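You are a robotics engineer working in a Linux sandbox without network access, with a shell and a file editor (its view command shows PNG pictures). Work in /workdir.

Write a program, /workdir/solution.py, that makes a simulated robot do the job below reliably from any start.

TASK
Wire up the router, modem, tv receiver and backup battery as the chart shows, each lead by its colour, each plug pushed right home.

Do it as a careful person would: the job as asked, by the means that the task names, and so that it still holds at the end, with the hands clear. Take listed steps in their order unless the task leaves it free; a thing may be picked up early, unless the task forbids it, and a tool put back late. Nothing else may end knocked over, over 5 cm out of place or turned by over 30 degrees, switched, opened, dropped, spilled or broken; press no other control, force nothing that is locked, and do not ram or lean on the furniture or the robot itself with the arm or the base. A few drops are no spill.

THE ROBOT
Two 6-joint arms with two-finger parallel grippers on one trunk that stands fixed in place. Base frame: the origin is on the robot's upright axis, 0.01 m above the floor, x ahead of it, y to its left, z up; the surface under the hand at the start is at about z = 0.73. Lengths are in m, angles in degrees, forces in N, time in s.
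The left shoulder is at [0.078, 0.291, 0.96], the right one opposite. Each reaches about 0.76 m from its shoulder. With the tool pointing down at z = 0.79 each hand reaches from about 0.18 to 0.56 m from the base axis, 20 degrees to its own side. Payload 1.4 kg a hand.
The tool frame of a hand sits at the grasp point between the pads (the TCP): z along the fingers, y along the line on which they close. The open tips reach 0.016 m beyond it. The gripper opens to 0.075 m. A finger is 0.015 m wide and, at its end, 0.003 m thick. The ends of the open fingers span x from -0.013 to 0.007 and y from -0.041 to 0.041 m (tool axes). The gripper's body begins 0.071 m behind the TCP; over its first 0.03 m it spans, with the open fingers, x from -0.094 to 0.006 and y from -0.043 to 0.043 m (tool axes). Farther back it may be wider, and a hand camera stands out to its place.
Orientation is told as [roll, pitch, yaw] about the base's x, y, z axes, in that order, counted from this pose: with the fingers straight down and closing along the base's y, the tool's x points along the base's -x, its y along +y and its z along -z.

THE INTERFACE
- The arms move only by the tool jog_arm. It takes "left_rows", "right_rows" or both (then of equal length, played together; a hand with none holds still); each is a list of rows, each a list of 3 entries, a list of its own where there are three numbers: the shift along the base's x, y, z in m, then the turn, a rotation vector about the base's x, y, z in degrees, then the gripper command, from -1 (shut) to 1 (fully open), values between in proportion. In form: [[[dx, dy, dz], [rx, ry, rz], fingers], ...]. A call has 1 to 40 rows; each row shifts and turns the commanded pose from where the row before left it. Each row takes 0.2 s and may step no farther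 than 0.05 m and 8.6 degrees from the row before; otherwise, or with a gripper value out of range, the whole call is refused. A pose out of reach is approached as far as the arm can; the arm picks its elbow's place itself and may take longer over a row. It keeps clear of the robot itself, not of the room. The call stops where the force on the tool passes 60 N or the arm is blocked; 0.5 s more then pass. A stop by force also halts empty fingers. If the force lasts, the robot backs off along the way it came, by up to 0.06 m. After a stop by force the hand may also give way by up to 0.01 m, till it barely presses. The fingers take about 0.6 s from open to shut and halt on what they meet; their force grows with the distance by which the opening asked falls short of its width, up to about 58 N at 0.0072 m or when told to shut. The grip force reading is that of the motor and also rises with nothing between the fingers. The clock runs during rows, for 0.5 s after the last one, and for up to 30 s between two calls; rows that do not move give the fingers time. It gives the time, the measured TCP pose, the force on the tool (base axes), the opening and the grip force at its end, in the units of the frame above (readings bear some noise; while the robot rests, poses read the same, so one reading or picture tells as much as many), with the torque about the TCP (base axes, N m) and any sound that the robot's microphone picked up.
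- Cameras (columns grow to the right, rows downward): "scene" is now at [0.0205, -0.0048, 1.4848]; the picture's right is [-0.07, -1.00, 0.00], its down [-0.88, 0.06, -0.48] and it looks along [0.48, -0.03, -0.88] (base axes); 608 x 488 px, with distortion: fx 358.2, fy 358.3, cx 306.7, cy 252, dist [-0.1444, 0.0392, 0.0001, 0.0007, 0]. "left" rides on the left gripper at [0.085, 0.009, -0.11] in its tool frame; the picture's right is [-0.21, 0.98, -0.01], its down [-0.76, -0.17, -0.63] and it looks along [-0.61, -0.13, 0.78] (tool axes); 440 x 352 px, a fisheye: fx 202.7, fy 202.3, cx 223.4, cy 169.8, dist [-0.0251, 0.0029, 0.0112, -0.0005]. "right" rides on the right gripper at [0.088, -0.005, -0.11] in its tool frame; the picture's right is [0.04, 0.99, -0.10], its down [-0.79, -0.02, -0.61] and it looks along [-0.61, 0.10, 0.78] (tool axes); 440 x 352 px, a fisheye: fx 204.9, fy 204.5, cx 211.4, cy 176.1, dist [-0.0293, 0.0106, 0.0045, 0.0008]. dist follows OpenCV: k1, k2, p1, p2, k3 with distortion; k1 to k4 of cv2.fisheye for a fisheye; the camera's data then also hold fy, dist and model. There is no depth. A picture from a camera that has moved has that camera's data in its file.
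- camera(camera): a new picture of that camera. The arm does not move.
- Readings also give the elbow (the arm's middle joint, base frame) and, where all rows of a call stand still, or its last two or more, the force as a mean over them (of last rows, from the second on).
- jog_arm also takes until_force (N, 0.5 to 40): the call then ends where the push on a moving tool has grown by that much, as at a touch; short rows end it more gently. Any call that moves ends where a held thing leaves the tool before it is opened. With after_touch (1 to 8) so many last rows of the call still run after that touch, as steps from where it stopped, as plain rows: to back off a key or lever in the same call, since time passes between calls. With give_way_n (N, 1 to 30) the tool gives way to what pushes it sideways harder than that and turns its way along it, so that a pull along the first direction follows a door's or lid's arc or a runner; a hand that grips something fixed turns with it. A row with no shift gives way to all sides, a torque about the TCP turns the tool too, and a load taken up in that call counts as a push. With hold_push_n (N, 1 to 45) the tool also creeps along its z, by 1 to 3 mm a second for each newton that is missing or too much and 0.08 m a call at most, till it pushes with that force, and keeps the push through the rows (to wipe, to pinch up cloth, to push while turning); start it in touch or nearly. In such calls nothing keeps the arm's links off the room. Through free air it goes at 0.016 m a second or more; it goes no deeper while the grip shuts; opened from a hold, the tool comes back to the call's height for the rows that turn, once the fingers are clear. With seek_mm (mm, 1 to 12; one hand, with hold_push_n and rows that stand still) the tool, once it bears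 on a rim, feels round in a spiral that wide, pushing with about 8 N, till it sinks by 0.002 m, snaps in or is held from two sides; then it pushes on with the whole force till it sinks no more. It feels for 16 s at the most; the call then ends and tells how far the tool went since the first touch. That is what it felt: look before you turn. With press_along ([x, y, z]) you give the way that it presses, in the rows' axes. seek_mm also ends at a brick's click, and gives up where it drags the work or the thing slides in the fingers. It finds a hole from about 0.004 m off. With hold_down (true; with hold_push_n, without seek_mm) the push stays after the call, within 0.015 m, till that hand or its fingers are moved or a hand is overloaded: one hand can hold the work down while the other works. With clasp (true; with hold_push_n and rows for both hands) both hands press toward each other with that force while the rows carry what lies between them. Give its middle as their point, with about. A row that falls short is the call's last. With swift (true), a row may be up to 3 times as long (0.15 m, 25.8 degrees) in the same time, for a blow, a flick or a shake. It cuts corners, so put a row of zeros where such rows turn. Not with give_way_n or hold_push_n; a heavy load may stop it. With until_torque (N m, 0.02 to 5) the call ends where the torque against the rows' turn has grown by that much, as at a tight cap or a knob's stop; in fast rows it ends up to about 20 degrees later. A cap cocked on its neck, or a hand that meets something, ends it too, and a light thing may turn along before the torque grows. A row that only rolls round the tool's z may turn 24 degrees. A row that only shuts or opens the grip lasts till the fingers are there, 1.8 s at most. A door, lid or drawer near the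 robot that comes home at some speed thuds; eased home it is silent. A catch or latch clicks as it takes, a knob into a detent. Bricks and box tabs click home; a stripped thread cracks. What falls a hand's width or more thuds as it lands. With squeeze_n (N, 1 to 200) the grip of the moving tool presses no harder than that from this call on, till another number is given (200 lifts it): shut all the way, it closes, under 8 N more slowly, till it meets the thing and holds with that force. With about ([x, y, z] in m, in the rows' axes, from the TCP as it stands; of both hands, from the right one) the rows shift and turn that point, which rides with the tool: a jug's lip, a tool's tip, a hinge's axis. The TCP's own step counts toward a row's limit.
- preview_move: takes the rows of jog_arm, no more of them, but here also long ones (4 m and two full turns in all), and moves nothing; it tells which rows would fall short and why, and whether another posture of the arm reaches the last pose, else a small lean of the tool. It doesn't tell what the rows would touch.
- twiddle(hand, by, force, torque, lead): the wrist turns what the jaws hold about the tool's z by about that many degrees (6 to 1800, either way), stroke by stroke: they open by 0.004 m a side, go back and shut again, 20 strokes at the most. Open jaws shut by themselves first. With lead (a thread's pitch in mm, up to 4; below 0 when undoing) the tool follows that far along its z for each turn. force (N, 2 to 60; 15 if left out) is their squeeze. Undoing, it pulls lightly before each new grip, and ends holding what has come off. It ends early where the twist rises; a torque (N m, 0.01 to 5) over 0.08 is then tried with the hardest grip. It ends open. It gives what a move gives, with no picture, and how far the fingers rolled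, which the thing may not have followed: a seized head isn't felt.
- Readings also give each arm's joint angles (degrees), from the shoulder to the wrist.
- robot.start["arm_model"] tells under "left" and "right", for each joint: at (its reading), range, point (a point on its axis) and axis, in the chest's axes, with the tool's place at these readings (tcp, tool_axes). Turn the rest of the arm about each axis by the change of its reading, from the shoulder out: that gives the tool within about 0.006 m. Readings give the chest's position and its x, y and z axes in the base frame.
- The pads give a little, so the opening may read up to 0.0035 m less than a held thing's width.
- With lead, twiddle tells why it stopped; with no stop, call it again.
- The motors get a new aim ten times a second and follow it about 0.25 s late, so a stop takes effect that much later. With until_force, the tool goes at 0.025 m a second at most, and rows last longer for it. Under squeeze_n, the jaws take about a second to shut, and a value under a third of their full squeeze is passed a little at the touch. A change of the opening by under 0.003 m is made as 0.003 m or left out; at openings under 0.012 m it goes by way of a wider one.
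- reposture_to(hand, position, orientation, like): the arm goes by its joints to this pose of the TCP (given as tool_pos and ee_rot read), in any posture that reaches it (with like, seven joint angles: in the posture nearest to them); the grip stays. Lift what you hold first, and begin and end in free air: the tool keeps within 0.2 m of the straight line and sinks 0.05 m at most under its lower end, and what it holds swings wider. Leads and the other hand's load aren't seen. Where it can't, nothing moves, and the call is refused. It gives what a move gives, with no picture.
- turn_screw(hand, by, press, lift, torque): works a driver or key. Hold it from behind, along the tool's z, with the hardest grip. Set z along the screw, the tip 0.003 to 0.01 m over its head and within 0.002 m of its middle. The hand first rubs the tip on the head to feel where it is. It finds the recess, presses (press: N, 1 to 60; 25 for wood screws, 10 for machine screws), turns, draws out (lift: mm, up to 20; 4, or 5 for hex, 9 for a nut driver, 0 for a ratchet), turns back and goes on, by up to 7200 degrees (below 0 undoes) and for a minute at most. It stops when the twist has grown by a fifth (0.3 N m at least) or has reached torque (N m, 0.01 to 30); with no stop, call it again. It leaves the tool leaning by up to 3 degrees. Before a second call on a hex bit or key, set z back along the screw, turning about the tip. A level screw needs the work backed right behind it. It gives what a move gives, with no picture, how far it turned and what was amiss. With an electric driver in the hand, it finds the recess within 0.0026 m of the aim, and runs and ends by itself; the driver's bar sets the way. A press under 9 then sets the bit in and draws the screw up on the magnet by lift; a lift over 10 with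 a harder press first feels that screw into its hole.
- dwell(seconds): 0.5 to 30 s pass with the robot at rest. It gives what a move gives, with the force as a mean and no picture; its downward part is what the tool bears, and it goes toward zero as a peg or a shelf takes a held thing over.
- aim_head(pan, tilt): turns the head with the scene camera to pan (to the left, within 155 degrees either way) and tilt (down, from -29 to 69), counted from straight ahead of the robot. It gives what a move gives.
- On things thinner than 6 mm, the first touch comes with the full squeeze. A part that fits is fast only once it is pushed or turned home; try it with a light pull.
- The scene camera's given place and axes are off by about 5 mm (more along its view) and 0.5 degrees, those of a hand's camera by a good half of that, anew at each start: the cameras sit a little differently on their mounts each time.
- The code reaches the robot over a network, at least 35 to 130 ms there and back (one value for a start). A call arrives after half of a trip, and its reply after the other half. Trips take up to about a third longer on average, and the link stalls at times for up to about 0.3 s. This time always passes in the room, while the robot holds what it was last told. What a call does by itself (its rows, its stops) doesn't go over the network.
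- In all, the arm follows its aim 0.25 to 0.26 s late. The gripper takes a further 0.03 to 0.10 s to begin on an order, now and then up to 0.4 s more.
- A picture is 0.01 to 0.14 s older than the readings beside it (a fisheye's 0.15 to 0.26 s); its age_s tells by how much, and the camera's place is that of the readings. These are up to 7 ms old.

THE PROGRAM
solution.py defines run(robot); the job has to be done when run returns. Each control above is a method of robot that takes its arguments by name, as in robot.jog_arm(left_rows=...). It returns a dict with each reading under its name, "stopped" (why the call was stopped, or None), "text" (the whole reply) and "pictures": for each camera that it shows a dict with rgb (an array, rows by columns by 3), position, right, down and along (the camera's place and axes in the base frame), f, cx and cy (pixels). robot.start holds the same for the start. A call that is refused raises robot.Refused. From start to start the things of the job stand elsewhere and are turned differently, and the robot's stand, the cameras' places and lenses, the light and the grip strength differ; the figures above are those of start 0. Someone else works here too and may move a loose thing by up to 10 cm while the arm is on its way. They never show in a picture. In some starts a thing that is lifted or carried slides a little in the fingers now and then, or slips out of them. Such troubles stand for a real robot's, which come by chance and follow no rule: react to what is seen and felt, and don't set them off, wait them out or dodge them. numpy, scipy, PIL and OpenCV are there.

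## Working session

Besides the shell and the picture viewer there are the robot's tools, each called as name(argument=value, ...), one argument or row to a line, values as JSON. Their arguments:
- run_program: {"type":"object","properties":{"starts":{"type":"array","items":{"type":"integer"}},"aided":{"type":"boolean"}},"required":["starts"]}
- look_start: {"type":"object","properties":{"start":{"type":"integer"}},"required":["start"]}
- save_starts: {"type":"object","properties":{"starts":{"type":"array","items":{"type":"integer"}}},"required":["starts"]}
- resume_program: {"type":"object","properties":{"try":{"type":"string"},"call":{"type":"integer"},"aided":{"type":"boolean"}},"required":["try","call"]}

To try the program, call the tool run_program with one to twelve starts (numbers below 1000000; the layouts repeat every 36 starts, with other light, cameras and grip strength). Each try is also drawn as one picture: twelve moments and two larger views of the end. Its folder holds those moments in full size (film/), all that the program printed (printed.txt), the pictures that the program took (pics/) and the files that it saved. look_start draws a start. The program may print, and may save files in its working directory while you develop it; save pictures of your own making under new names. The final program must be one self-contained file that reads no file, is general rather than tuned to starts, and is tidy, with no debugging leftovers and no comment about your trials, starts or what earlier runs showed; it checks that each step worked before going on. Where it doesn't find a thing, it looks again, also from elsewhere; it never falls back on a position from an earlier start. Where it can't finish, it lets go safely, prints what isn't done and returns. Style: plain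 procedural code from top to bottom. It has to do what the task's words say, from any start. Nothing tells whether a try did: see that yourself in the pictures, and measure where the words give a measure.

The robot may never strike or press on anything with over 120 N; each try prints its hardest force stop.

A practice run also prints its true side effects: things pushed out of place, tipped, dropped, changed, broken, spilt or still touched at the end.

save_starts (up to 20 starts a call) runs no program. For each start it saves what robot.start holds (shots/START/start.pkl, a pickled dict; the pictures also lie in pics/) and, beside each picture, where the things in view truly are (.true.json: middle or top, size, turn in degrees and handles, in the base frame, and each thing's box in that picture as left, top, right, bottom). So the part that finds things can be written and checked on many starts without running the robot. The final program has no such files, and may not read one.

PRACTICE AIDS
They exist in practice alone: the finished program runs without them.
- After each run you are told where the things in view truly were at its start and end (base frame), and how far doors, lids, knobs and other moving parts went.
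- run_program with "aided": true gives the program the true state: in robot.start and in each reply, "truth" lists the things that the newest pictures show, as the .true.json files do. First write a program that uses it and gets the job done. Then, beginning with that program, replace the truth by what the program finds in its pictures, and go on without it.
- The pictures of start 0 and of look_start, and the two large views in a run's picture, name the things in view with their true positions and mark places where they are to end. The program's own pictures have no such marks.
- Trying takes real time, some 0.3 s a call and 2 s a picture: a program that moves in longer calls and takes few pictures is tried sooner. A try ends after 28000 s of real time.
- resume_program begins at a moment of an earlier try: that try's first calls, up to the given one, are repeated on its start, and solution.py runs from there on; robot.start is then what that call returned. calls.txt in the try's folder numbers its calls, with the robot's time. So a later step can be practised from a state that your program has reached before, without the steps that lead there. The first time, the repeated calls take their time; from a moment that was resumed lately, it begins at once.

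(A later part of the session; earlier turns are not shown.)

```bash
cd /workdir/dev; wc -l src/*; cat src/10_head.py src/30_arm.py
```

```text
  135 src/10_head.py
  175 src/20_row.py
  398 src/30_arm.py
  279 src/40_plugs.py
   47 src/45_chart.py
  278 src/50_handling.py
   98 src/55_turning.py
  191 src/60_insert.py
  133 src/70_main.py
 1734 total
"""Wires up the router corner: five leads, ten plugs, four boxes that stand screwed down in a row.

Places are told in the row's frame: its origin lies on the table below the middle of the boxes'
fronts, x points into the boxes, y to the left and z up. Poses are 4 x 4 matrices.
"""
import time
from contextlib import suppress
from itertools import islice, permutations, product
from operator import itemgetter
from types import SimpleNamespace

import cv2
import numpy as np
from PIL import Image, ImageDraw, ImageFont
from scipy.optimize import least_squares
from scipy.spatial import cKDTree
from scipy.spatial.transform import Rotation

MM = 0.001
DEG = np.pi / 180
SIDE = {"left": 1, "right": -1}


# ---------------------------------------------------------------- geometry

def rot_x(a):
    return np.array([[1, 0, 0], [0, np.cos(a), -np.sin(a)], [0, np.sin(a), np.cos(a)]])


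def rot_y(a):
    return np.array([[np.cos(a), 0, np.sin(a)], [0, 1, 0], [-np.sin(a), 0, np.cos(a)]])


def rot_z(a):
    return np.array([[np.cos(a), -np.sin(a), 0], [np.sin(a), np.cos(a), 0], [0, 0, 1]])


def make_pose(place, axes=np.eye(3)):
    pose = np.eye(4)
    pose[:3, :3], pose[:3, 3] = axes, place
    return pose


def inverse(pose):
    return make_pose(-pose[:3, :3].T @ pose[:3, 3], pose[:3, :3].T)


def carry(pose, points):
    return np.asarray(points) @ pose[:3, :3].T + pose[:3, 3]


def shifted(pose, shift):
    return make_pose(pose[:3, 3] + shift, pose[:3, :3])


def nudged(pose, step):
    """The pose shifted by step[:3] and turned in place by the rotation vector step[3:6]."""
    return make_pose(pose[:3, 3] + step[:3], cv2.Rodrigues(np.array(step[3:6], float))[0] @ pose[:3, :3])


def step_between(start, goal):
    """The step that nudges one pose into another."""
    turn = Rotation.from_matrix(goal[:3, :3] @ start[:3, :3].T).as_rotvec()
    return np.r_[goal[:3, 3] - start[:3, 3], turn]


def unit(vectors):
    return vectors / (np.linalg.norm(vectors, axis=-1, keepdims=True) + 1e-12)


def direction(heading):
    return np.stack([np.cos(heading), np.sin(heading), np.zeros_like(heading)], -1)


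def wrapped(angle):
    return (angle + np.pi) % (2 * np.pi) - np.pi


# ---------------------------------------------------------------- cameras

def project(picture, camera, points):
    """The pixels at which a camera at that pose sees the points."""
    x, y, z = np.moveaxis((np.asarray(points) - camera[:3, 3]) @ camera[:3, :3], -1, 0)
    k = picture["dist"]
    if picture["model"] == "fisheye":
        radius = np.hypot(x, y) + 1e-12
        angle = np.minimum(np.arctan2(radius, z), 1.5)
        gain = angle * np.polyval([k[3], k[2], k[1], k[0], 1], angle ** 2) / radius
        u, v = x * gain, y * gain
    else:
        x, y = x / z, y / z
        r2 = x * x + y * y
        gain = np.polyval([k[4], k[1], k[0], 1], r2)
        u = x * gain + 2 * k[2] * x * y + k[3] * (r2 + 2 * x * x)
        v = y * gain + 2 * k[3] * x * y + k[2] * (r2 + 2 * y * y)
    return np.stack([picture["f"] * u + picture["cx"], picture["fy"] * v + picture["cy"]], -1)


def rays_of(picture, pixels):
    """Unit rays, in the camera's axes, through the pixels."""
    flat = (np.asarray(pixels, float) - [picture["cx"], picture["cy"]]) / [picture["f"], picture["fy"]]
    k = np.array(picture["dist"], float)
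    if picture["model"] == "fisheye":
        radius = angle = np.linalg.norm(flat, axis=-1, keepdims=True) + 1e-12
        for _ in range(8):
            angle = radius / np.polyval([k[3], k[2], k[1], k[0], 1], angle ** 2)
        return np.concatenate([flat / radius * np.sin(angle), np.cos(angle)], -1)
    flat = cv2.undistortPointsIter(flat.reshape(-1, 1, 2), np.eye(3), k, None, None, (3, 20, 1e-9)).reshape(flat.shape)
    return unit(np.concatenate([flat, np.ones_like(flat[..., :1])], -1))


def told_camera(picture):
    """The camera's pose in the base frame as the picture's data tell it."""
    axes = np.column_stack([picture["right"], picture["down"], picture["along"]])
    return make_pose(picture["position"], Rotation.from_matrix(axes).as_matrix())


def grey_of(picture):
    return picture["rgb"].astype(np.float32) @ np.float32([0.3, 0.59, 0.11])


def sample(image, pixels):
    """The image's values at a two-dimensional array of pixels."""
    pixels = np.float32(pixels)
    return cv2.remap(image, pixels[..., 0], pixels[..., 1], cv2.INTER_LINEAR, borderMode=cv2.BORDER_REPLICATE)


def paint_hull(mask, pixels, value=1):
    cv2.fillConvexPoly(mask, cv2.convexHull(np.int32(np.round(np.clip(pixels, -4000, 4000) * 16))), value, shift=4)


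def corners(xs, ys, zs):
    return np.array([[x, y, z] for x in xs for y in ys for z in zs], float)


# ---------------------------------------------------------------- the arms

# Joint angles count from the posture with the upper arm upright, the forearm ahead and the tool down.
FINGERS_DOWN = np.diag([-1.0, 1, -1])
LINKS = np.array([[20, 0, 0], [0, 0, 264], [245, 0, 60], [0, 0, -74], [0, 0, 0], [-44, 0, -166.3]]) * MM
JOINT_TURNS = (rot_z, rot_y, rot_y, rot_y, rot_x, rot_z)
JOINT_RANGE = np.array([[-148, 148], [-88, 118], [-64, 85], [-155, -2], [-88, 88], [-118, 118]]) * DEG
STIFFNESS = np.array([80, 80, 80, 10, 10, 10])
FRICTION = np.array([0.35, 0.6, 0.65, 0.6, 0.65, 0.35]) * DEG
UNREAD_GIVE = 0.047
TRAVEL_HEIGHT = 0.085

# The fingers are wedges. Their outline in the tool's frame, in mm: by z, the thickness and the front edge's x.
FINGER_BACK, FINGER_END = 6, 16
FINGER_Z = [-63, -47.3, -32, -16.2, -0.6, 12.8, 16]
FINGER_THICKNESS = [29.1, 22.9, 16.4, 9.9, 6, 3.9, 3.4]
FINGER_FRONT = [-79, -55.5, -42.7, -33, -22.6, -10.2, -5]

# What the readings may be off by: the row's place and yaw, then for each arm its joints' zeros and their sag.
ERROR_SIZES = np.r_[[8 * MM] * 3, 0.7 * DEG, np.tile(np.array([1, 1.5, 1.5, 2.5, 2.5, 3, 1, 1, 1]) * DEG, 2)]
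ERRORS_OF = {"left": slice(4, 13), "right": slice(13, 22)}


def shoulder_of(hand):
    return np.array([0.06, 0.3 * SIDE[hand], 0.96])


def tool_at(hand, joints):
    """The tool's pose in the base frame at these joint angles."""
    place, axes = shoulder_of(hand), np.eye(3)
    for turn, angle, link in zip(JOINT_TURNS, joints, LINKS):
        axes = axes @ turn(angle)
        place = place + axes @ link
    return make_pose(place, axes @ FINGERS_DOWN)


def joints_for(hand, tool):
    """The joint angles for a tool pose in the base frame; out of reach, the elbow is straight."""
    axes = tool[:3, :3] @ FINGERS_DOWN
    wrist = tool[:3, 3] - axes @ LINKS[5] - shoulder_of(hand)
    swing = np.arctan2(wrist[1], wrist[0])
    m = rot_z(-swing) @ axes
    pitch, lean, roll = np.arctan2(m[0, 2], m[2, 2]), -np.arcsin(m[1, 2]), np.arctan2(m[1, 0], m[1, 1])
    out, _, up = rot_z(-swing) @ wrist - LINKS[0] - rot_y(pitch) @ LINKS[3]
    upper, fore = LINKS[1, 2], np.linalg.norm(LINKS[2])
    bend = np.arccos(np.clip((out ** 2 + up ** 2 - upper ** 2 - fore ** 2) / (2 * upper * fore), -1, 1))
    lift = np.arctan2(out, up) - np.arctan2(fore * np.sin(bend), upper + fore * np.cos(bend))
    elbow = bend - np.arctan2(LINKS[2, 0], LINKS[2, 2])
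    return np.array([swing, lift, elbow, pitch - lift - elbow, lean, roll])


def joint_errors(errors, hand, joints):
    """How far the joints truly are from their readings: zeros, and sag by the weight that each bears."""
    zeros, sag = np.split(errors[ERRORS_OF[hand]], [6])
    upper, fore, tool = np.cumsum(joints[1:4])
    loads = np.array([0.6 * np.sin(upper) + 0.4 * np.cos(fore), np.cos(fore) - 0.3 * np.sin(tool), -np.sin(tool)])
    return zeros + np.r_[0, sag * loads, 0, 0]


def row_pose(job, errors):
    return nudged(job.row, np.r_[errors[:3], 0, 0, errors[3]])


def true_pose(job, hand, reading, errors=None):
    """Where in the row's frame the tool truly is when it reads like this."""
    errors = job.errors if errors is None else errors
    joints = joints_for(hand, reading)
    return inverse(row_pose(job, errors)) @ tool_at(hand, joints + joint_errors(errors, hand, joints))


def joints_to_read(job, hand, tool):
    """The joint readings at which the tool truly has this pose in the row's frame."""
    joints = joints_for(hand, row_pose(job, job.errors) @ tool)
    return joints - joint_errors(job.errors, hand, joints)


def leeway(job, hand, tool):
    """How far the joint nearest to its end is from it, with the tool at this pose."""
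    joints = joints_to_read(job, hand, tool)
    return np.minimum(joints - JOINT_RANGE[:, 0], JOINT_RANGE[:, 1] - joints).min()


def learn(job, misfit, noise):
    """Improves the known errors by one measurement; misfit(errors) is nought where they explain it."""
    errors = job.errors
    for _ in range(2):
        miss = misfit(errors)
        slopes = np.transpose([(misfit(errors + step) - miss) / 1e-5 for step in 1e-5 * np.eye(len(errors))])
        gain = job.doubt @ slopes.T @ np.linalg.inv(slopes @ job.doubt @ slopes.T + noise)
        errors = job.errors - gain @ (miss + slopes @ (job.errors - errors))
    job.errors, job.doubt = errors, job.doubt - gain @ slopes @ job.doubt


def read_pose(job, hand):
    axes = Rotation.from_euler("xyz", job.state[hand + "_ee_rot"], degrees=True).as_matrix()
    return make_pose(job.state[hand + "_tool_pos"], axes @ FINGERS_DOWN)


def tool_now(job, hand):
    """The tool's true pose; under load the links give a little more than the motors read."""
    return true_pose(job, hand, tool_at(hand, joints_now(job, hand) - UNREAD_GIVE * lag_of(job, hand)))


def joints_now(job, hand):
    return joints_for(hand, read_pose(job, hand))


def lag_of(job, hand):
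    """How far each joint trails its aim."""
    return joints_for(hand, job.aim[hand]) - joints_now(job, hand)


def tips_in_tool(tilt):
    """The fingertips' frame: between their lowest corners, level when the fingers lean ahead by the tilt."""
    return make_pose(np.array([FINGER_BACK, 0, FINGER_END]) * MM, FINGERS_DOWN @ rot_y(tilt))


def tool_for(place, yaw, tilt):
    """The tool pose with the fingertips at a place, leaning by the tilt toward the heading yaw."""
    return make_pose(place, rot_z(yaw)) @ inverse(tips_in_tool(tilt))


def finger_corners(opening, side, margin=0.0):
    """Points in the tool's frame whose hull holds one finger, grown by a margin in mm."""
    return np.vstack([corners((front, FINGER_BACK), side * (opening / 2 / MM + np.array([-margin, thick + margin])), [z + margin])
                      for z, thick, front in zip(FINGER_Z, FINGER_THICKNESS, FINGER_FRONT)]) * MM


# Points on the fingers, the gripper's body and its camera, in the tool's frame; and the block round the trunk that they may not enter.
FINGERS = np.vstack([finger_corners(0.027, side) for side in (1, -1)])
HAND = np.vstack([FINGERS, (FINGERS[4:] + FINGERS[:-4]) / 2, corners((-94, -60, -27, 6), (-45, -15, 15, 45), (-71, -130)) * MM,
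                  corners((65, 108), (-22, 22), (-98, -135)) * MM])
TRUNK = np.array([[-0.3, -0.45, 0], [0.164, 0.45, 1.02]])


# ---------------------------------------------------------------- moving

def fell_short(reply):
    return any("out of reach" in key for key in reply)


def send(job, hand, steps, **options):
    """Plays steps (shift and rotation vector, base axes) on one hand; tells whether all were made."""
    fingers = float(np.clip(job.opening[hand] / 0.0375 - 1, -1, 1))
    for first in range(0, len(steps), 40):
        part = steps[first:first + 40]
        rows = [[step[:3].tolist(), (step[3:] / DEG).tolist(), fingers] for step in part]
        job.state = job.robot.jog_arm(**{hand + "_rows": rows}, **options)
        job.sounds += str(job.state.get("heard", ""))
        if job.state.get("heard"): note("    heard", job.state["heard"])  # DEV
        if job.state["stopped"] or fell_short(job.state):
            note("    STOPPED", hand, job.state["stopped"], {k: v for k, v in job.state.items() if "reach" in k})  # DEV
            job.aim[hand] = read_pose(job, hand)
            return False
        for step in part:
            job.aim[hand] = nudged(job.aim[hand], step)
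    return True


def steps_through(aims, stride):
    steps = []
    for start, goal in zip(aims, aims[1:]):
        step = step_between(start, goal)
        count = max(1, int(np.ceil(max(np.linalg.norm(step[:3]) / stride, np.linalg.norm(step[3:]) / (8 * DEG)))))
        steps += [step / count] * count
    return steps


def aim_at(job, hand, *postures, stride=0.035, rest=0):
    """Takes the arm's aim through these joint angles, each kept within its range."""
    aims = [tool_at(hand, np.clip(joints, *(JOINT_RANGE + [1 * DEG, -1 * DEG]).T)) for joints in postures]
    return send(job, hand, steps_through([job.aim[hand]] + aims, stride) + [np.zeros(6)] * rest)


def move(job, hand, *poses, stride=0.035):
    """Takes the tool through true poses in the row's frame."""
    return aim_at(job, hand, *(joints_to_read(job, hand, pose) for pose in poses), stride=stride)


def ease(job, hand, goal, lead=0.0, stride=0.005):
    """Takes the tool to a near pose, leading each joint by what its friction holds it back; tells the joints' ways."""
    joints = joints_to_read(job, hand, goal)
    ways = np.tanh((joints - joints_now(job, hand)) / (0.35 * FRICTION))
    aim_at(job, hand, joints + job.bias[hand] + ways * job.friction[hand] + lead, stride=stride)
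    return ways


def settle(job, hand, goal, within, tries=2):
    """Eases the tool through free air till it is near enough to a pose, and learns how its joints lag."""
    for _ in range(tries):
        miss = step_between(tool_now(job, hand), goal)
        if np.linalg.norm(miss[:3]) < within and np.linalg.norm(miss[3:]) < 1.2 * DEG:
            return
        ways = ease(job, hand, goal)
        if (abs(lag_of(job, hand)) > 3 * DEG).any():
            return
        unforeseen = np.clip(lag_of(job, hand) - job.bias[hand] - ways * job.friction[hand], -FRICTION, FRICTION) * abs(ways)
        job.bias[hand] = np.clip(job.bias[hand] + 0.3 * unforeseen, -3 * FRICTION, 3 * FRICTION)
        job.friction[hand] = np.clip(job.friction[hand] + 0.12 * unforeseen * ways, 0.3 * FRICTION, 2.5 * FRICTION)


def lead_for(job, hand, joints, force, point):
    """How far the aim must lead each soft joint for a point of the tool to press with a force, and not tip."""
    tool, force = tool_at(hand, joints), job.row[:3, :3] @ force
    slopes = [(carry(tool_at(hand, joints + step), point) - carry(tool, point)) / 1e-5 for step in 1e-5 * np.eye(6)]
    return slopes @ force / STIFFNESS


def stance_of(tool):
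    """The fingertips' place, the heading and the tilt of a tool pose."""
    heading = np.arctan2(-tool[0, 1], tool[1, 1])
    ahead, _, up = rot_z(-heading) @ tool[:3, 2]
    return carry(tool, tips_in_tool(0)[:3, 3]), heading, np.arctan2(ahead, -up)


def bearing(job, hand, place):
    """The heading from an arm's shoulder to a place."""
    x, y, _ = place - carry(inverse(job.row), shoulder_of(hand))
    return np.arctan2(y, x)


def stance_from(job, hand, tool):
    """A tool pose as five numbers: the fingertips' place, the heading counted from their bearing, and the tilt."""
    place, heading, tilt = stance_of(tool)
    return np.r_[place, wrapped(heading - bearing(job, hand, place)), tilt]


def clear_of_trunk(job, tool):
    """The pose, taken as far ahead as is needed to keep the hand off the trunk."""
    points = abs(carry(job.row @ tool, HAND))
    beside = np.maximum(points - TRUNK[1], 0)[:, 1:].max(1)
    return shifted(tool, job.row[0, :3] * max(0, (TRUNK[1, 0] + 5 * MM - points[:, 0] - 4 * beside).max()))


def poses_through(job, hand, stances):
    """Poses from the first stance through the others, wide round the shoulder. High up, the hand leans outward."""
    shoulder, stances, poses = carry(inverse(job.row), shoulder_of(hand)), np.array(stances), []
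    nearest = min(0.33, *np.linalg.norm((stances[:, :3] - shoulder)[:, :2], axis=1))
    for start, end in zip(stances, stances[1:]):
        count = int(max(np.linalg.norm((end - start)[:3]) / 0.04, abs(end - start)[3] / (22 * DEG))) + 2
        for *place, twist, tilt in np.linspace(start, end, count)[1:]:
            out = (place - shoulder) * [1, 1, 0]
            place = place + unit(out) * max(0, nearest - np.linalg.norm(out))
            axes = rot_z(bearing(job, hand, place)) @ rot_y(min(0, 3 * (0.2 - place[2]))) @ rot_z(twist)
            poses.append(clear_of_trunk(job, make_pose(place, axes) @ inverse(tips_in_tool(tilt))))
    return poses


def path_between(job, hand, origin, goal, by):
    """Poses that take the fingertips by way of some places to a goal, turning the way that the wrist can."""
    start, end = stance_from(job, hand, origin), stance_from(job, hand, goal)
    stops = np.array([start[:3], *by, end[:3]])
    lengths = np.r_[0, np.cumsum(np.linalg.norm(np.diff(stops, axis=0), axis=1) + 1e-6)]
    return poses_through(job, hand, np.c_[stops, start[3:] + np.outer(lengths / lengths[-1], (end - start)[3:])])[:-1] + [goal]


def raised(tool, height=TRAVEL_HEIGHT):
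    """The pose, lifted as far as is needed to have the fingertips at this height."""
    return shifted(tool, [0, 0, max(0, height - stance_of(tool)[0][2])])


def travel(job, hand, *goals, by=()):
    """Lifts the hand clear of the boxes, takes it over and lowers it through the goals; the other hand makes room."""
    park(job, "left" if hand == "right" else "right")
    start = tool_now(job, hand)
    step = step_between(start, goals[0])
    if np.linalg.norm(step[:2]) < 0.015 and np.linalg.norm(step[3:]) < 12 * DEG:
        return move(job, hand, *goals)
    return move(job, hand, raised(start), *path_between(job, hand, raised(start), raised(goals[0]), by), *goals)


def set_fingers(job, hand, opening, rows=1, **options):
    job.opening[hand] = opening
    send(job, hand, [np.zeros(6)] * rows, **options)


def look(job, camera):
    """A picture, taken once the arms have come to rest."""
    time.sleep(0.35)
    return job.robot.camera(camera=camera)["pictures"][camera]


# ---------------------------------------------------------------- placing the hands by their cameras

def clear_of_hand(job, hand, picture, margin=2.0):
    """Which pixels of a hand's picture show neither the hand nor the dark outside the lens."""
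    mask = np.zeros(picture["rgb"].shape[:2], np.uint8)
    cv2.circle(mask, (round(picture["cx"]), round(picture["cy"])), 212, 1, -1)
    for side in (1, -1):
        outline = project(picture, job.mount[hand], finger_corners(job.state[hand + "_grip_width"], side, margin))
        for first in range(0, len(outline) - 4, 4):
            paint_hull(mask, outline[first:first + 8], 0)
    body = corners((-94, 8), np.linspace(-1, 1, 7) * (35 + 500 * job.state[hand + "_grip_width"]), (-58, -200)) * MM
    paint_hull(mask, project(picture, job.mount[hand], body), 0)
    return mask > 0


def finger_edges(opening):
    """Points on the fingers' outline as their camera sees it, with points just along and just outside it."""
    def outline(z, out):
        half = opening / 2 / MM
        outer = np.c_[z * 0 + FINGER_BACK - 1.5, half + np.interp(z, FINGER_Z, FINGER_THICKNESS) + out, z]
        inner = np.c_[np.interp(z, FINGER_Z, FINGER_FRONT), z * 0 + half + 1.1 - out, z][5:]
        end = [[FINGER_BACK - 1.7, half + 2.25 + z[-1] - 13, FINGER_END + out]] * 4
        one = np.vstack([outer, inner, end]) * MM
        return np.vstack([one, one * [1, -1, 1]])
    z = np.linspace(-46, 13, 20)
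    return outline(z, 0), outline(z + 0.1, 0), outline(z, 0.1)


def find_mount(picture, grey, told, opening):
    """Where a hand's camera truly sits on the tool, by the outline of the dark fingers."""
    points, along, outside = finger_edges(opening)
    pixels = project(picture, told, points)
    normals = unit(project(picture, told, along) - pixels)[:, ::-1] * [1, -1]
    normals *= np.sign(((project(picture, told, outside) - pixels) * normals).sum(1))[:, None]

    def rise(at):
        return sample(grey, at + normals) - sample(grey, at - normals)

    shifts = corners(range(-18, 19), range(-18, 19), [0])[:, None, :2]
    pixels = pixels + shifts[np.clip(rise(pixels + shifts), -10, 25).sum(1).argmax()]
    slack, step = np.repeat([3 * MM, 0.4 * DEG], 3), np.zeros(6)
    for reach in (5, 3, 2):
        tried = pixels + np.arange(-reach, reach + 0.01, 0.125)[:, None, None] * normals
        rises = rise(tried)
        weights = np.maximum(rises - 0.7 * rises.max(0), 1e-9)[..., None]
        edges, clear = (tried * weights).sum(0) / weights.sum(0), rises.max(0) > 12

        def misfit(x):
            across = ((project(picture, nudged(told, x * slack), points) - edges) * normals).sum(1)
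            return np.r_[across * clear / 0.3, x]

        step = least_squares(misfit, step, loss="soft_l1", f_scale=1.5).x
        pixels = project(picture, nudged(told, step * slack), points)
    return nudged(told, step * slack)


def place_hand(job, hand, picture, reading=None, reaches=(7, 3, 2)):
    """The tool's true pose by the boxes in its camera's picture, or None; the arm's errors are learnt from it."""
    reading = read_pose(job, hand) if reading is None else reading
    guess = true_pose(job, hand, reading) @ job.mount[hand]
    fit = place_camera(picture, guess, job.size, reaches, clear_of_hand(job, hand, picture),
                       slack=reaches[0] * MM, size_slack=job.size_doubt)
    if fit is None:
        return None
    if fit.marks >= 8:
        share = job.size_doubt ** 2 / (job.size_doubt ** 2 + 0.001 ** 2)
        job.size += share * (fit.size - job.size)
        job.size_doubt = np.sqrt(job.size_doubt ** 2 + share * (fit.spread[6, 6] - job.size_doubt ** 2))
    noise = 4 * fit.spread[:6, :6] + np.diag(np.repeat([1.5 * MM, 0.4 * DEG], 3) ** 2)
    learn(job, lambda errors: step_between(fit.camera, true_pose(job, hand, reading, errors) @ job.mount[hand]), noise)
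    return fit.camera @ inverse(job.mount[hand])


def calibrate(job, hand):
    """Shows a hand's camera the boxes from several sides, to learn its mount and the arm's errors."""
    side, shots = SIDE[hand], []
    job.opening[hand] = 0.06
    for x, y, z, yaw, tilt in ((-0.14, 0.26, 0.13, -45, 5), (-0.09, 0.2, 0.1, 0, 30), (-0.03, 0.16, 0.13, -10, 55),
                               (-0.06, 0.04, 0.1, -20, 35), (-0.1, 0.08, 0.11, 45, 25), (-0.1, 0.16, 0.16, 10, 0)):
        pose = tool_for([x, y * side, z], yaw * side * DEG, tilt * DEG)
        if leeway(job, hand, pose) > 3 * DEG:
            move(job, hand, pose)
            shots.append((look(job, hand), read_pose(job, hand)))
    brightest = np.sort([grey_of(picture) for picture, _ in shots], axis=0)[-3:].mean(0)
    job.mount[hand] = find_mount(shots[0][0], brightest, job.mount[hand], job.state[hand + "_grip_width"])
    return sum(place_hand(job, hand, *shot, reaches=(30, 8, 3, 2)) is not None for shot in shots)


def park(job, hand):
    """Takes a hand up and out to its side, out of the head camera's view, and sets its aim anew there."""
    goal = np.array([68 * SIDE[hand], 2, 20, -42, 0, 0]) * DEG
    if abs(joints_now(job, hand) - goal).max() < 4 * DEG:
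        return
    for stride in (0.048, 0.03, 0.02):
        start = joints_for(hand, shifted(job.aim[hand], [0, 0, max(0, 0.85 - job.aim[hand][2, 3])]))
        if aim_at(job, hand, *np.linspace(start, goal, 7), stride=stride):
            break
    aim = tool_at(hand, goal)
    angles = Rotation.from_matrix(aim[:3, :3] @ FINGERS_DOWN).as_euler("xyz", degrees=True)
    with suppress(job.robot.Refused):
        job.state = job.robot.reposture_to(hand=hand, position=aim[:3, 3].tolist(), orientation=angles.tolist(),
                                           like=job.state[hand + "_joint angles"])
        job.aim[hand] = aim


def begin(robot):
    """What the program knows, as it stands at the start."""
    job = SimpleNamespace(robot=robot, state=robot.start, opening={hand: 0.06 for hand in SIDE},
                          errors=np.zeros(len(ERROR_SIZES)), doubt=np.diag(ERROR_SIZES ** 2), size_doubt=0.006, sounds="", reach={},
                          rolls=0)
    job.aim = {hand: read_pose(job, hand) for hand in SIDE}
    job.bias, job.friction = dict.fromkeys(SIDE, np.zeros(6)), dict.fromkeys(SIDE, 0.8 * FRICTION)
    job.mount = {hand: inverse(job.aim[hand]) @ told_camera(robot.start["pictures"][hand]) for hand in SIDE}
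    return job
```

```bash
cd /workdir/dev; cat src/70_main.py; cat build.py; cat xr.py; cat sm.sh
```

```text
# ---------------------------------------------------------------- the job

ROUNDS = 60


def survey(job):
    """Finds the boxes and reads the chart, turning the head if need be; tells whether both were made out."""
    pan, tilt = job.state["head pan, tilt"]
    for left, up in ((0, 0), (0, 0), (0, 5), (8, 0), (-8, 0), (0, -5), (14, 8), (-14, 8)):
        if left or up:
            job.state = job.robot.aim_head(pan=pan + left, tilt=min(tilt - up, 68))
        picture = look(job, "scene")
        row = find_row(picture)
        chart = row and read_chart(picture, row[1])
        if chart:
            job.row, job.head, job.size = row
            job.colours, job.chart = chart[0], np.array([chart[1].min(0) - 0.01, chart[1].max(0) + 0.01])
            return True
    return False


def list_sockets(job):
    """The sockets from left to right, each with its lead's colour and the hands that can push a plug into it."""
    sockets = []
    for box in BOXES:
        for label, kind, y in box[8]:
            place, colour = on_box(box, [0, y, SOCKET_Z], job.size), job.colours[len(sockets)]
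            play = {hand: leeway(job, hand, tool_for(place - [0.022, 0, 0.005], 0, TILT)) for hand in SIDE}
            hands = [hand for hand in sorted(SIDE, key=lambda hand: -play[hand]) if play[hand] >= min(8 * DEG, max(play.values()))]
            sockets.append(SimpleNamespace(name=f"{box[0]} {label}", kind=kind, place=place, hands=hands, colour=colour,
                                           filled=False, home=False, pushes=0))
    for socket, other in permutations(sockets, 2):
        if socket.colour == other.colour:
            socket.side, socket.span = np.sign(socket.place[1] - other.place[1]), abs(socket.place[1] - other.place[1])
    return sockets


def next_lead(job):
    """The colour to go on with: from the middle of the table outward, so that each lead is laid over the others."""
    def cost(colour):
        found, ends = job.scene.maps[colour] > 0.4, [socket for socket in job.sockets if socket.colour == colour]
        out = abs(np.median(job.scene.grid[found, 1])) if found.any() else 1
        begun = any(socket.filled for socket in ends) or len(job.tried[colour]) > 0
        return (0 if begun else 0.2 + out - 0.3 * abs(ends[0].place[1] - ends[1].place[1])) + len(job.tried[colour]) // 6

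    return min(sorted({socket.colour for socket in job.sockets if not socket.filled}), key=cost)


def next_end(job, ends):
    """The end of a lead to go on with, and its socket: the strands are to part, not to cross."""
    options = []
    for end, socket in product(ends, job.sockets):
        if socket.colour == end.colour and not socket.filled:
            end.socket = socket
            cost = 0 if final_grip(job, end) else 2 + 0.4 * min((grip.cost for grip in carrying_grips(job, end)), default=20)
            if not end.other.seated:
                left = (end.path[:12].mean(0) - end.other.path[:12].mean(0)) @ direction(hairpin_of(job, ends).heading + np.pi / 2)
                parting = (socket.place - end.other.place)[1] * socket.side
                cost += 3 * (left * socket.side < 0) + 8 * abs(parting - 0.13) + (end.kind != socket.kind)
            options.append((cost, end, socket))
    _, end, socket = min(options, key=itemgetter(0))
    whole_turns = 2 * np.pi * round((socket.side * 45 * DEG - end.ways[:28].mean() + np.pi) / (2 * np.pi))
    end.socket, end.heading, end.ways = socket, end.heading + whole_turns, end.ways + whole_turns
    return end


def needs_turning(job, pin):
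    """Whether a loose lead points away from the boxes, has a plug out of reach, or has given trouble as it lies."""
    tries = len(job.tried[pin.colour]) % 5
    hands = {hand for socket in job.sockets if socket.colour == pin.colour for hand in socket.hands}
    within_reach = [any(can_stand(job, hand, tool_for(end.place, end.heading, TILT), filled(job)) for hand in hands) and bool(end.kind)
                    for end in pin.ends]
    return abs(pin.heading) > 110 * DEG or sum(within_reach) < 2 - (tries > 0) or tries == 4


def handle(job, end):
    """Takes an end and plugs it in if it sits right in the hand for that; else lays it down to be taken better."""
    tried = job.tried[end.colour]
    count, grip = len(tried), approach(job, end)
    held = grip is not None and take(job, grip)
    if held and grip.final:
        kinds = {socket.kind for socket in job.sockets if socket.colour == end.colour and not socket.filled}
        misfit, kind = min((abs(held_width(job, grip.hand) - PLUGS[kind][0]), kind) for kind in kinds)
        if misfit < 1.1:
            set_kind(job, end, kind)
            if grip.hand in end.socket.hands and plug_in(job, end, grip):
                return tried.clear()
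    if held:
        lay_down(job, end, grip)
    if len(tried) == count:
        tried.append((grip.spot if grip else end).place)


def wire_up(job):
    """Plugs in one plug after another, looking at the table anew before each grip."""
    for _ in range(ROUNDS):
        if len(filled(job)) == len(job.sockets):
            return
        job.scene = head_view(job)
        colour = next_lead(job)
        ends = loose_ends(job, colour)
        if len(ends) == 2 and needs_turning(job, hairpin_of(job, ends)):
            turn_lead(job, hairpin_of(job, ends))
        else:
            end = next_end(job, ends)
            note("NEXT", end.colour, end.kind, (end.place[:2] / MM).round(), round(end.heading / DEG), round(end.score, 2), "L", len(end.path), "to", end.socket.name, len(job.tried[end.colour]))  # DEV
            hangs = end.other.seated and not end.kind and TRACE_STEP * len(end.path) < 2 * half_length(job, colour) - 0.04
            (haul_in if hangs else handle)(job, end)
        mend(job, colour, ends[0].place)


def run(robot):
    if "_SNAP" in globals(): return finish(resume(robot))  # DEV
    job = begin(robot)
    for hand in SIDE:
        park(job, hand)
    if not survey(job):
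        print("Not done: the boxes and the chart could not be made out, so no lead is plugged in.")
        return
    for hand in SIDE:
        calibrate(job, hand)
        park(job, hand)
    job.sockets, job.tried = list_sockets(job), {colour: [] for colour in job.colours}
    note("size", job.size, ["".join(h[0] for h in s.hands) for s in job.sockets])  # DEV
    finish(job)  # DEV
def finish(job):  # DEV
    wire_up(job)
    for hand in SIDE:
        park(job, hand)
    look(job, "scene")  # DEV
    for socket in job.sockets:
        if not socket.home:
            print(f"Not done: the {socket.colour} lead is not {'pushed home in' if socket.filled else 'plugged into'} {socket.name}.")
import sys,glob,pickle,base64
src=''.join(open(f).read() for f in sorted(glob.glob('/workdir/dev/src/*.py'))).rstrip()+'\n'
clean=''.join(l for l in src.splitlines(True) if not l.rstrip().endswith('# DEV'))
open('/workdir/dev/lib.py','w').write(src+'def note(*a): print(*a)\n')
a=sys.argv[1:]
extra=''
for x in list(a):
    if ':' in x:
        a.remove(x);r,i=x.split(':');i=int(i)
        L=pickle.load(open(f'/workdir/runs/{r}/log.pkl','rb'))
        assert L[i][0]=='camera',[(k,L[k][0]) for k in range(i-3,i+4)]
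        extra=f"\n_SNAP={base64.b64encode(pickle.dumps(L[i][3]))!r}\n"+'''
def resume(robot):
    import base64
    _JOB[0]=SimpleNamespace(**_pk.loads(base64.b64decode(_SNAP)));_JOB[0].robot=robot;_JOB[0].reach={}
    return _JOB[0]
'''
if a:
    if a[0]=='final': open('/workdir/solution.py','w').write(clean)
    else: open('/workdir/solution.py','w').write(src+'\n\n'+''.join(open('/workdir/dev/'+f).read() for f in a if f!='dev')+open('/workdir/dev/wrap.py').read()+extra)
ROUNDS = 24
#!/bin/bash
for r in "$@"; do echo "== $r"; grep -E '\] +(NEXT|TURN|out at|lay at|IN|AGAIN|STOPPED|heard [^s]|Trace|HAUL)' /workdir/runs/$r/out.txt | sed -E 's/np.float(64|32)//g; s/array//g; s/ +/ /g; s/\[ /[/g; s/^\[([0-9]+) [0-9.]+\]/\1/; s/\.([] ])/\1/g; s/([0-9]{2})\.[0-9]+/\1/g; s/(BACKUP |TV )//; s/ IN True.*/ IN/; s/network/net/; s/STOPPED.*out of reach.*/OOR/; s/STOPPED.*blocked.*/BLK/; s/NEXT //; s/ to (BATT|ROUT|RECE|MODE)[A-Z]+ / >\1./; s/ cost/ c/; s/ at / /' | cut -c1-${W:-90} | awk '/>|TURN|HAUL/{printf "\n%s",$0;next}{$1="";printf ";%s",$0}END{print ""}'; done
```

```bash
cd /workdir/dev; cat src/40_plugs.py
```

```text
# ---------------------------------------------------------------- seeing plugs and leads

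# A plug's frame lies in the middle of its body, x toward the metal nose. Millimetres at size 1:
# the body's width and height, then the nose's length, width and height.
PLUGS = {"round": (12, 12, 9.5, 5.5, 5.5), "network": (14.2, 12, 14, 12, 8.3), "flat": (16, 10, 10, 12.3, 4.5)}
HALF_BODY, LEAD_WIDTH = 13, 4
HALF_LEADS = {"short": 0.18, "long": 0.275}
TRACE_STEP, VIEW_HEIGHT = 5 * MM, 6 * MM
HUES = {"red": 358, "yellow": 46, "green": 132, "blue": 218}
FULL_TINTS = {"red": 0.39, "yellow": 0.39, "green": 0.28, "blue": 0.39}
TABLE_X, TABLE_Y = (-0.235, 0.4), (-0.59, 0.59)


def plug_parts(kind, size):
    """Points in a plug's frame whose hulls are its body, its sleeve and its nose."""
    def ring(x, width, height, rounded):
        turn = np.arange(16) * np.pi / 8 if rounded else np.arange(1, 8, 2) * np.pi / 4
        gain = 0.5 if rounded else 0.5 ** 0.5
        return np.c_[turn * 0 + x, gain * width * np.cos(turn), gain * height * np.sin(turn)] * size * MM

    width, height, length, *nose = PLUGS[kind]
    return (np.vstack([ring(x, width, height, kind == "round") for x in (-HALF_BODY, HALF_BODY)]),
            np.vstack([ring(-HALF_BODY, 7, 7, True), ring(-HALF_BODY - 10, 5, 5, True)]),
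            np.vstack([ring(x, *nose, kind == "round") for x in (HALF_BODY, HALF_BODY + length)]))


def on_table(points, margin=0.0):
    x, y = points[..., 0], points[..., 1]
    return (x > TABLE_X[0] + margin) & (x < TABLE_X[1]) & (y > TABLE_Y[0] + margin) & (y < TABLE_Y[1] - margin)


def box_blocks(job, margin=0.0):
    """The lowest and highest corner of each box."""
    return [box_corners(box, job.size, margin)[[0, -1]] for box in BOXES]


def tab_blocks(job):
    """The same for the tabs by which the boxes are screwed down."""
    return [on_box(box, np.array([[-25, -13, 0], [0, 13, 4]]), job.size) for box in BOXES]


def plug_blocks(sockets):
    """The same for plugs that sit in these sockets."""
    return [socket.place + np.array([[-40, -10, -9], [0, 10, 9]]) * MM for socket in sockets]


def filled(job):
    return [socket for socket in job.sockets if socket.filled]


def meets(blocks, eye, points):
    """Which lines of sight, from the eye through the points, run into a block."""
    hit = np.zeros(points.shape[:-1], bool)
    for block in blocks:
        ends = (block - eye) / (points - eye + 1e-12)[..., None, :]
        hit |= np.maximum(ends.min(-2).max(-1), 0) < ends.max(-2).min(-1)
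    return hit


def colour_maps(rgb, pale):
    """For each bright colour, from 0 to 1, how much the pixels have of it beyond a pale tint."""
    hue, saturation, value = cv2.split(cv2.cvtColor(np.float32(rgb), cv2.COLOR_RGB2HSV))
    tint = saturation * np.minimum(value / 0.4, 1) - pale
    return {colour: np.float32(np.clip(tint / FULL_TINTS[colour], 0, 1) * np.clip(2.5 - abs((hue - own + 180) % 360 - 180) / 12, 0, 1))
            for colour, own in HUES.items()}


def table_view(job, picture, camera, free, middle, half, cell, pale, shadow):
    """A picture spread out on the table, with a map from 0 to 1 for each lead's colour, and one for them all."""
    xs, ys = (middle[i] + np.arange(-round(half[i] / cell), round(half[i] / cell) + 1) * cell for i in (0, 1))
    grid = np.stack(np.meshgrid(xs, ys, [middle[2]], indexing="ij"), -1)[:, :, 0]
    pixels = project(picture, camera, grid)
    seen = (sample(np.pad(np.float32(free[1:-1, 1:-1]), 1), pixels) > 0.99) & on_table(grid)
    boxes = meets(box_blocks(job, 3) + tab_blocks(job), camera[:3, 3], grid)
    seen &= ~meets(plug_blocks(filled(job)), camera[:3, 3], grid) & (boxes | ~meets([job.chart], camera[:3, 3], grid))
    bare = seen & ~boxes
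    rgb = sample(np.float32(picture["rgb"]), pixels) + 4
    white = np.median(rgb[bare], axis=0) if bare.any() else np.float32([128] * 3)
    rgb /= white
    maps = {colour: found * seen for colour, found in colour_maps(rgb, np.where(bare, pale, 0.28)).items()}
    value = rgb.max(-1)
    window = cv2.getStructuringElement(cv2.MORPH_ELLIPSE, (round(16 * MM / cell) * 2 + 1,) * 2)
    ground = cv2.morphologyEx(np.minimum(cv2.GaussianBlur(value, (0, 0), 2), 1.1) * bare, cv2.MORPH_CLOSE, window)
    darkness, neutral = 1 - value / (ground + 1e-3), np.clip(7 * rgb.min(-1) / value - 4, 0, 1) * bare
    clutter = np.max([*maps.values(), np.clip((darkness - shadow) / 0.25, 0, 1) * neutral], axis=0)
    maps["black"] = np.clip((darkness - 0.2) / 0.3, 0, 1) * neutral
    return SimpleNamespace(grid=grid, cell=cell, eye=camera[:3, 3], seen=seen, bare=bare, maps=maps,
                           rgb=rgb,  # DEV
                           clutter=clutter)


def value_at(view, values, places):
    """What a map of a view holds at some places on the table."""
    cells = (np.reshape(places, (-1, 3)) - view.grid[0, 0])[:, 1::-1] / view.cell
    return sample(np.float32(values), cells.reshape(-1, np.shape(places)[-2], 2)).reshape(np.shape(places)[:-1])


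def as_seen(view, points):
    """The places on the table at which points above it show in a view."""
    sights = points - view.eye
    return view.eye + sights * (view.grid[0, 0, 2] - view.eye[2]) / sights[..., 2:]


def head_view(job):
    """The whole table as the head sees it, with both hands out of the way."""
    for hand in SIDE:
        park(job, hand)
    picture = look(job, "scene")
    return table_view(job, picture, job.head, np.ones(picture["rgb"].shape[:2], bool), (0.02, 0, VIEW_HEIGHT), (0.26, 0.6), 2 * MM, 0.06, 0.2)


def hand_view(job, hand, place):
    """The table round a place as a hand's camera sees it."""
    picture = look(job, hand)
    place_hand(job, hand, picture)
    camera = tool_now(job, hand) @ job.mount[hand]
    return table_view(job, picture, camera, clear_of_hand(job, hand, picture, 1), place, (0.08, 0.08), 0.75 * MM, 0.14, 0.42)


def plug_stencil(view, parts, place, heading):
    """Weights that add up to one on the colour map of a plug that lies at about this place."""
    reach, sight = round(36 * MM / view.cell), place - view.eye

    def shade(points, grown=0.0):
        points = points @ rot_z(heading).T
        flat = (points - points[:, 2:] * sight / sight[2])[:, None, 1::-1] + grown * unit(corners((-1, 0, 1), (-1, 0, 1), [0])[:, :2])
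        mask = np.zeros((6 * reach + 3,) * 2, np.float32)
        paint_hull(mask, (flat.reshape(-1, 2) / view.cell + reach) * 3 + 1)
        return cv2.resize(mask, (2 * reach + 1,) * 2, interpolation=cv2.INTER_AREA)

    body, sleeve, nose = parts
    inside, beside = shade(body), 1 - shade(body, 1 * MM)
    zones = ((0.65, inside * (1 - shade(nose))), (0.35, shade(sleeve, -0.5 * MM) * beside),
             (-0.6, shade(body, 4 * MM) * (1 - inside) * (1 - shade(sleeve, 1 * MM))), (-0.4, shade(nose) * beside))
    return sum(weight * zone / max(zone.sum(), 20 * (MM / view.cell) ** 2) for weight, zone in zones)


def search_plug(job, view, colour, kind, near, reach, headings):
    """The place and heading, within reach of a place, at which a plug fits the view best."""
    span = round(36 * MM / view.cell) + round(reach / view.cell)
    middle = np.round((near[:2] - view.grid[0, 0, :2]) / view.cell)
    known = view.bare if colour == "black" else view.seen
    window = cv2.warpAffine(np.float32(np.where(known, view.maps[colour] ** 1.4, 0.3)), np.c_[np.eye(2), span - middle[::-1]],
                            (2 * span + 1,) * 2, borderValue=0.3)
    parts, place, best = plug_parts(kind, job.size), view.grid[0, 0] + np.r_[middle, 0] * view.cell, None
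    for heading in headings:
        scores = cv2.matchTemplate(window, np.float32(plug_stencil(view, parts, place, heading)), cv2.TM_CCORR)
        _, score, _, at = cv2.minMaxLoc(scores)
        if best is None or score > best.score:
            shift = (np.array(at[::-1]) - len(scores) // 2) * view.cell
            best = SimpleNamespace(colour=colour, kind=kind, view=view, score=score, heading=heading, place=place + np.r_[shift, 0])
    return best


def search_any_plug(job, view, colour, near, reach, heading=None):
    """The same for whichever kind of plug that lead has, lying about at a heading or any way round."""
    kinds = sorted({socket.kind for socket in job.sockets if socket.colour == colour and not socket.filled})
    headings = np.arange(0, 360, 9) * DEG if heading is None else heading + np.arange(-27, 28, 9) * DEG
    rough = max((search_plug(job, view, colour, kind, near, reach, headings) for kind in kinds), key=lambda plug: plug.score)
    return max((search_plug(job, view, colour, kind, rough.place, 4 * MM, rough.heading + np.arange(-8, 9, 2) * DEG) for kind in kinds),
               key=lambda plug: plug.score)


def find_plugs(job, view, colour):
    """What looks like plugs of a colour on the table, the clearest first."""
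    thick = cv2.GaussianBlur(np.float32(view.maps[colour]), (0, 0), 5 * MM / view.cell)
    found = []
    while thick.max() > 0.45 and len(found) < 8:
        place = view.grid[np.unravel_index(thick.argmax(), thick.shape)]
        thick[np.linalg.norm(view.grid - place, axis=-1) < 16 * MM] = 0
        found.append(search_any_plug(job, view, colour, place, 14 * MM))
    plugs = []
    for plug in sorted(found, key=lambda plug: -plug.score):
        offsets = [abs((plug.place - other.place) @ rot_z(other.heading)) for other in plugs]
        if plug.score > 0.35 and all(along > 24 * MM or across > 9 * MM for along, across, _ in offsets):
            plugs.append(plug)
    return plugs


def crowding(spot, first, last):
    """How much lies beside a stretch of a plug or lead, in mm along it, where the fingers have to go."""
    edge = PLUGS.get(spot.kind, [LEAD_WIDTH])[0] / 2 + 3.3 * spot.view.cell / MM
    sides = np.array([corners(np.arange(first, last + 1, 1.5), side * np.linspace(edge, edge + 8, 6), [0]) for side in (1, -1)])
    return value_at(spot.view, spot.view.clutter, as_seen(spot.view, spot.place) + sides * MM @ rot_z(spot.heading).T).mean(1).max()


def search_lead(view, spot):
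    """The stretch of a lead that lies nearest to a spot and runs about its way."""
    line = corners(np.arange(-12, 13, 2), (-1, 1), [0]) * MM
    options = list(product(np.arange(-9, 9.1, 0.75) * MM, spot.heading + np.arange(-24, 25, 4) * DEG))
    across = rot_z(spot.heading)[:, 1]
    scores = value_at(view, view.maps[spot.colour], [spot.place + aside * across + line @ rot_z(way).T for aside, way in options]).mean(1)
    best = np.argmax(scores - 25 * np.abs(options)[:, 0])
    return SimpleNamespace(colour=spot.colour, kind="lead", view=view, score=scores[best], heading=options[best][1],
                           place=spot.place + options[best][0] * across)


def trace_lead(view, colour, start, heading):
    """Follows a lead from the middle of a plug with this heading; gives places along it and its way at each."""
    lead = cv2.GaussianBlur(view.maps[colour], (0, 0), 0.8)
    crest = np.clip(3 * lead / (cv2.dilate(lead, np.ones((3, 3))) + 0.01) - 1.5, 0, 1)
    found = np.minimum(lead / 0.3, np.where(cv2.blur(lead, (7, 7)) < 0.55, 1, 0.65)) * crest - 0.5
    gains = np.float32(np.where(view.bare & (view.clutter < lead + 0.25), found, np.maximum(found, -0.08)))
    bends = np.linspace(-30, 30, 9) * DEG
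    ways = np.full((1, 5), heading + np.pi)
    paths = start + direction(ways) * np.arange(5)[:, None] * TRACE_STEP
    scores, best = np.zeros(1), (0, paths[0], ways[0])
    while scores.max() > best[0] - 5 and ways.shape[1] < 140:
        way, parent = (ways[:, -1:] + bends).ravel(), np.repeat(np.arange(len(ways)), len(bends))
        place = paths[parent, -1] + direction(way) * TRACE_STEP
        score = (scores[:, None] - 2 * bends ** 2).ravel() + value_at(view, gains, place)
        order = np.argsort(-score)
        states = np.round(np.c_[place[:, :2] / (3 * MM), way / (15 * DEG)]) @ [1e6, 1e3, 1]
        kept = order[np.sort(np.unique(states[order], return_index=True)[1])[:300]]
        again = (np.linalg.norm(paths[parent[kept], :-3] - place[kept, None], axis=-1) < 6 * MM).any(1)
        scores = score[kept] - 0.9 * again
        paths, ways = np.hstack([paths[parent[kept]], place[kept, None]]), np.c_[ways[parent[kept]], way[kept]]
        if scores.max() > best[0]:
            best = scores.max(), paths[scores.argmax()], ways[scores.argmax()]
    return best[1:]


def end_of(view, colour, start, heading):
    """The far end of a lead, as a plug that could not be made out."""
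    path, ways = trace_lead(view, colour, start, heading)
    return SimpleNamespace(colour=colour, kind=None, view=view, score=0, place=path[-3], heading=ways[-5:-2].mean())


def loose_ends(job, colour):
    """The ends of a lead that are in no socket, each with the lead's path from it and with the other end."""
    view = job.scene
    seated = [SimpleNamespace(place=as_seen(view, socket.place - [HALF_BODY * MM, 0, 0]), heading=0.0, seated=True)
              for socket in filled(job) if socket.colour == colour]
    ends = find_plugs(job, view, colour)[:4]
    for end in ends:
        end.path, end.ways = trace_lead(view, colour, end.place, end.heading)
    ends = sorted((end for end in ends if end.score + len(end.path) / 40 > 1.15),
                  key=lambda end: -end.score - min(len(end.path), 25) / 60)[:2 - len(seated)]
    while len(ends + seated) < 2:
        if ends + seated:
            end = end_of(view, colour, (ends + seated)[0].place, (ends + seated)[0].heading)
        else:
            clearest = view.grid.reshape(-1, 3)[(cv2.blur(view.maps[colour], (25, 25)) * view.maps[colour]).argmax()]
            end = end_of(view, colour, clearest, max(np.arange(0, 360, 30) * DEG, key=lambda way: value_at(
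                view, view.maps[colour], clearest - direction(way) * np.arange(8)[:, None] * TRACE_STEP).sum()))
        end.path, end.ways = trace_lead(view, colour, end.place, end.heading)
        ends.append(end)
    for end, other in zip(ends, (ends + seated)[::-1]):
        end.other, end.seated = other, False
    return ends


def onto_lids(job, places):
    """Places of the head's view; those that show on a box's lid are moved up there."""
    eye, places = job.scene.eye, np.array(places)
    for low, high in box_blocks(job):
        above = eye + (places - eye) * (high[2] + VIEW_HEIGHT - eye[2]) / (places - eye)[:, 2:]
        inside = ((above > low + 3 * MM) & (above < high - 3 * MM))[:, :2].all(1)
        places[inside] = above[inside]
    return places


def half_length(job, colour):
    """Half the length of a lead: the long ones are for sockets that lie far apart."""
    return HALF_LEADS["long" if np.ptp([socket.place[1] for socket in job.sockets if socket.colour == colour]) > 0.2 else "short"]


def hairpin_of(job, ends):
    """A loose lead keeps the shape of a hairpin. Gives its bend, the place between its plugs, its heading and length."""
    def span(path):
        return np.min([np.linalg.norm(path - end.place, axis=-1) for end in ends], axis=0)

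    strands = [onto_lids(job, end.path[:span(end.path).argmax() + 1]) for end in ends]
    bend, mouth = max((strand[-1] for strand in strands), key=span), (ends[0].place + ends[1].place) / 2
    x, y, _ = mouth - bend
    return SimpleNamespace(colour=ends[0].colour, ends=ends, strands=strands, bend=bend, mouth=mouth, heading=np.arctan2(y, x),
                           length=half_length(job, ends[0].colour))
```

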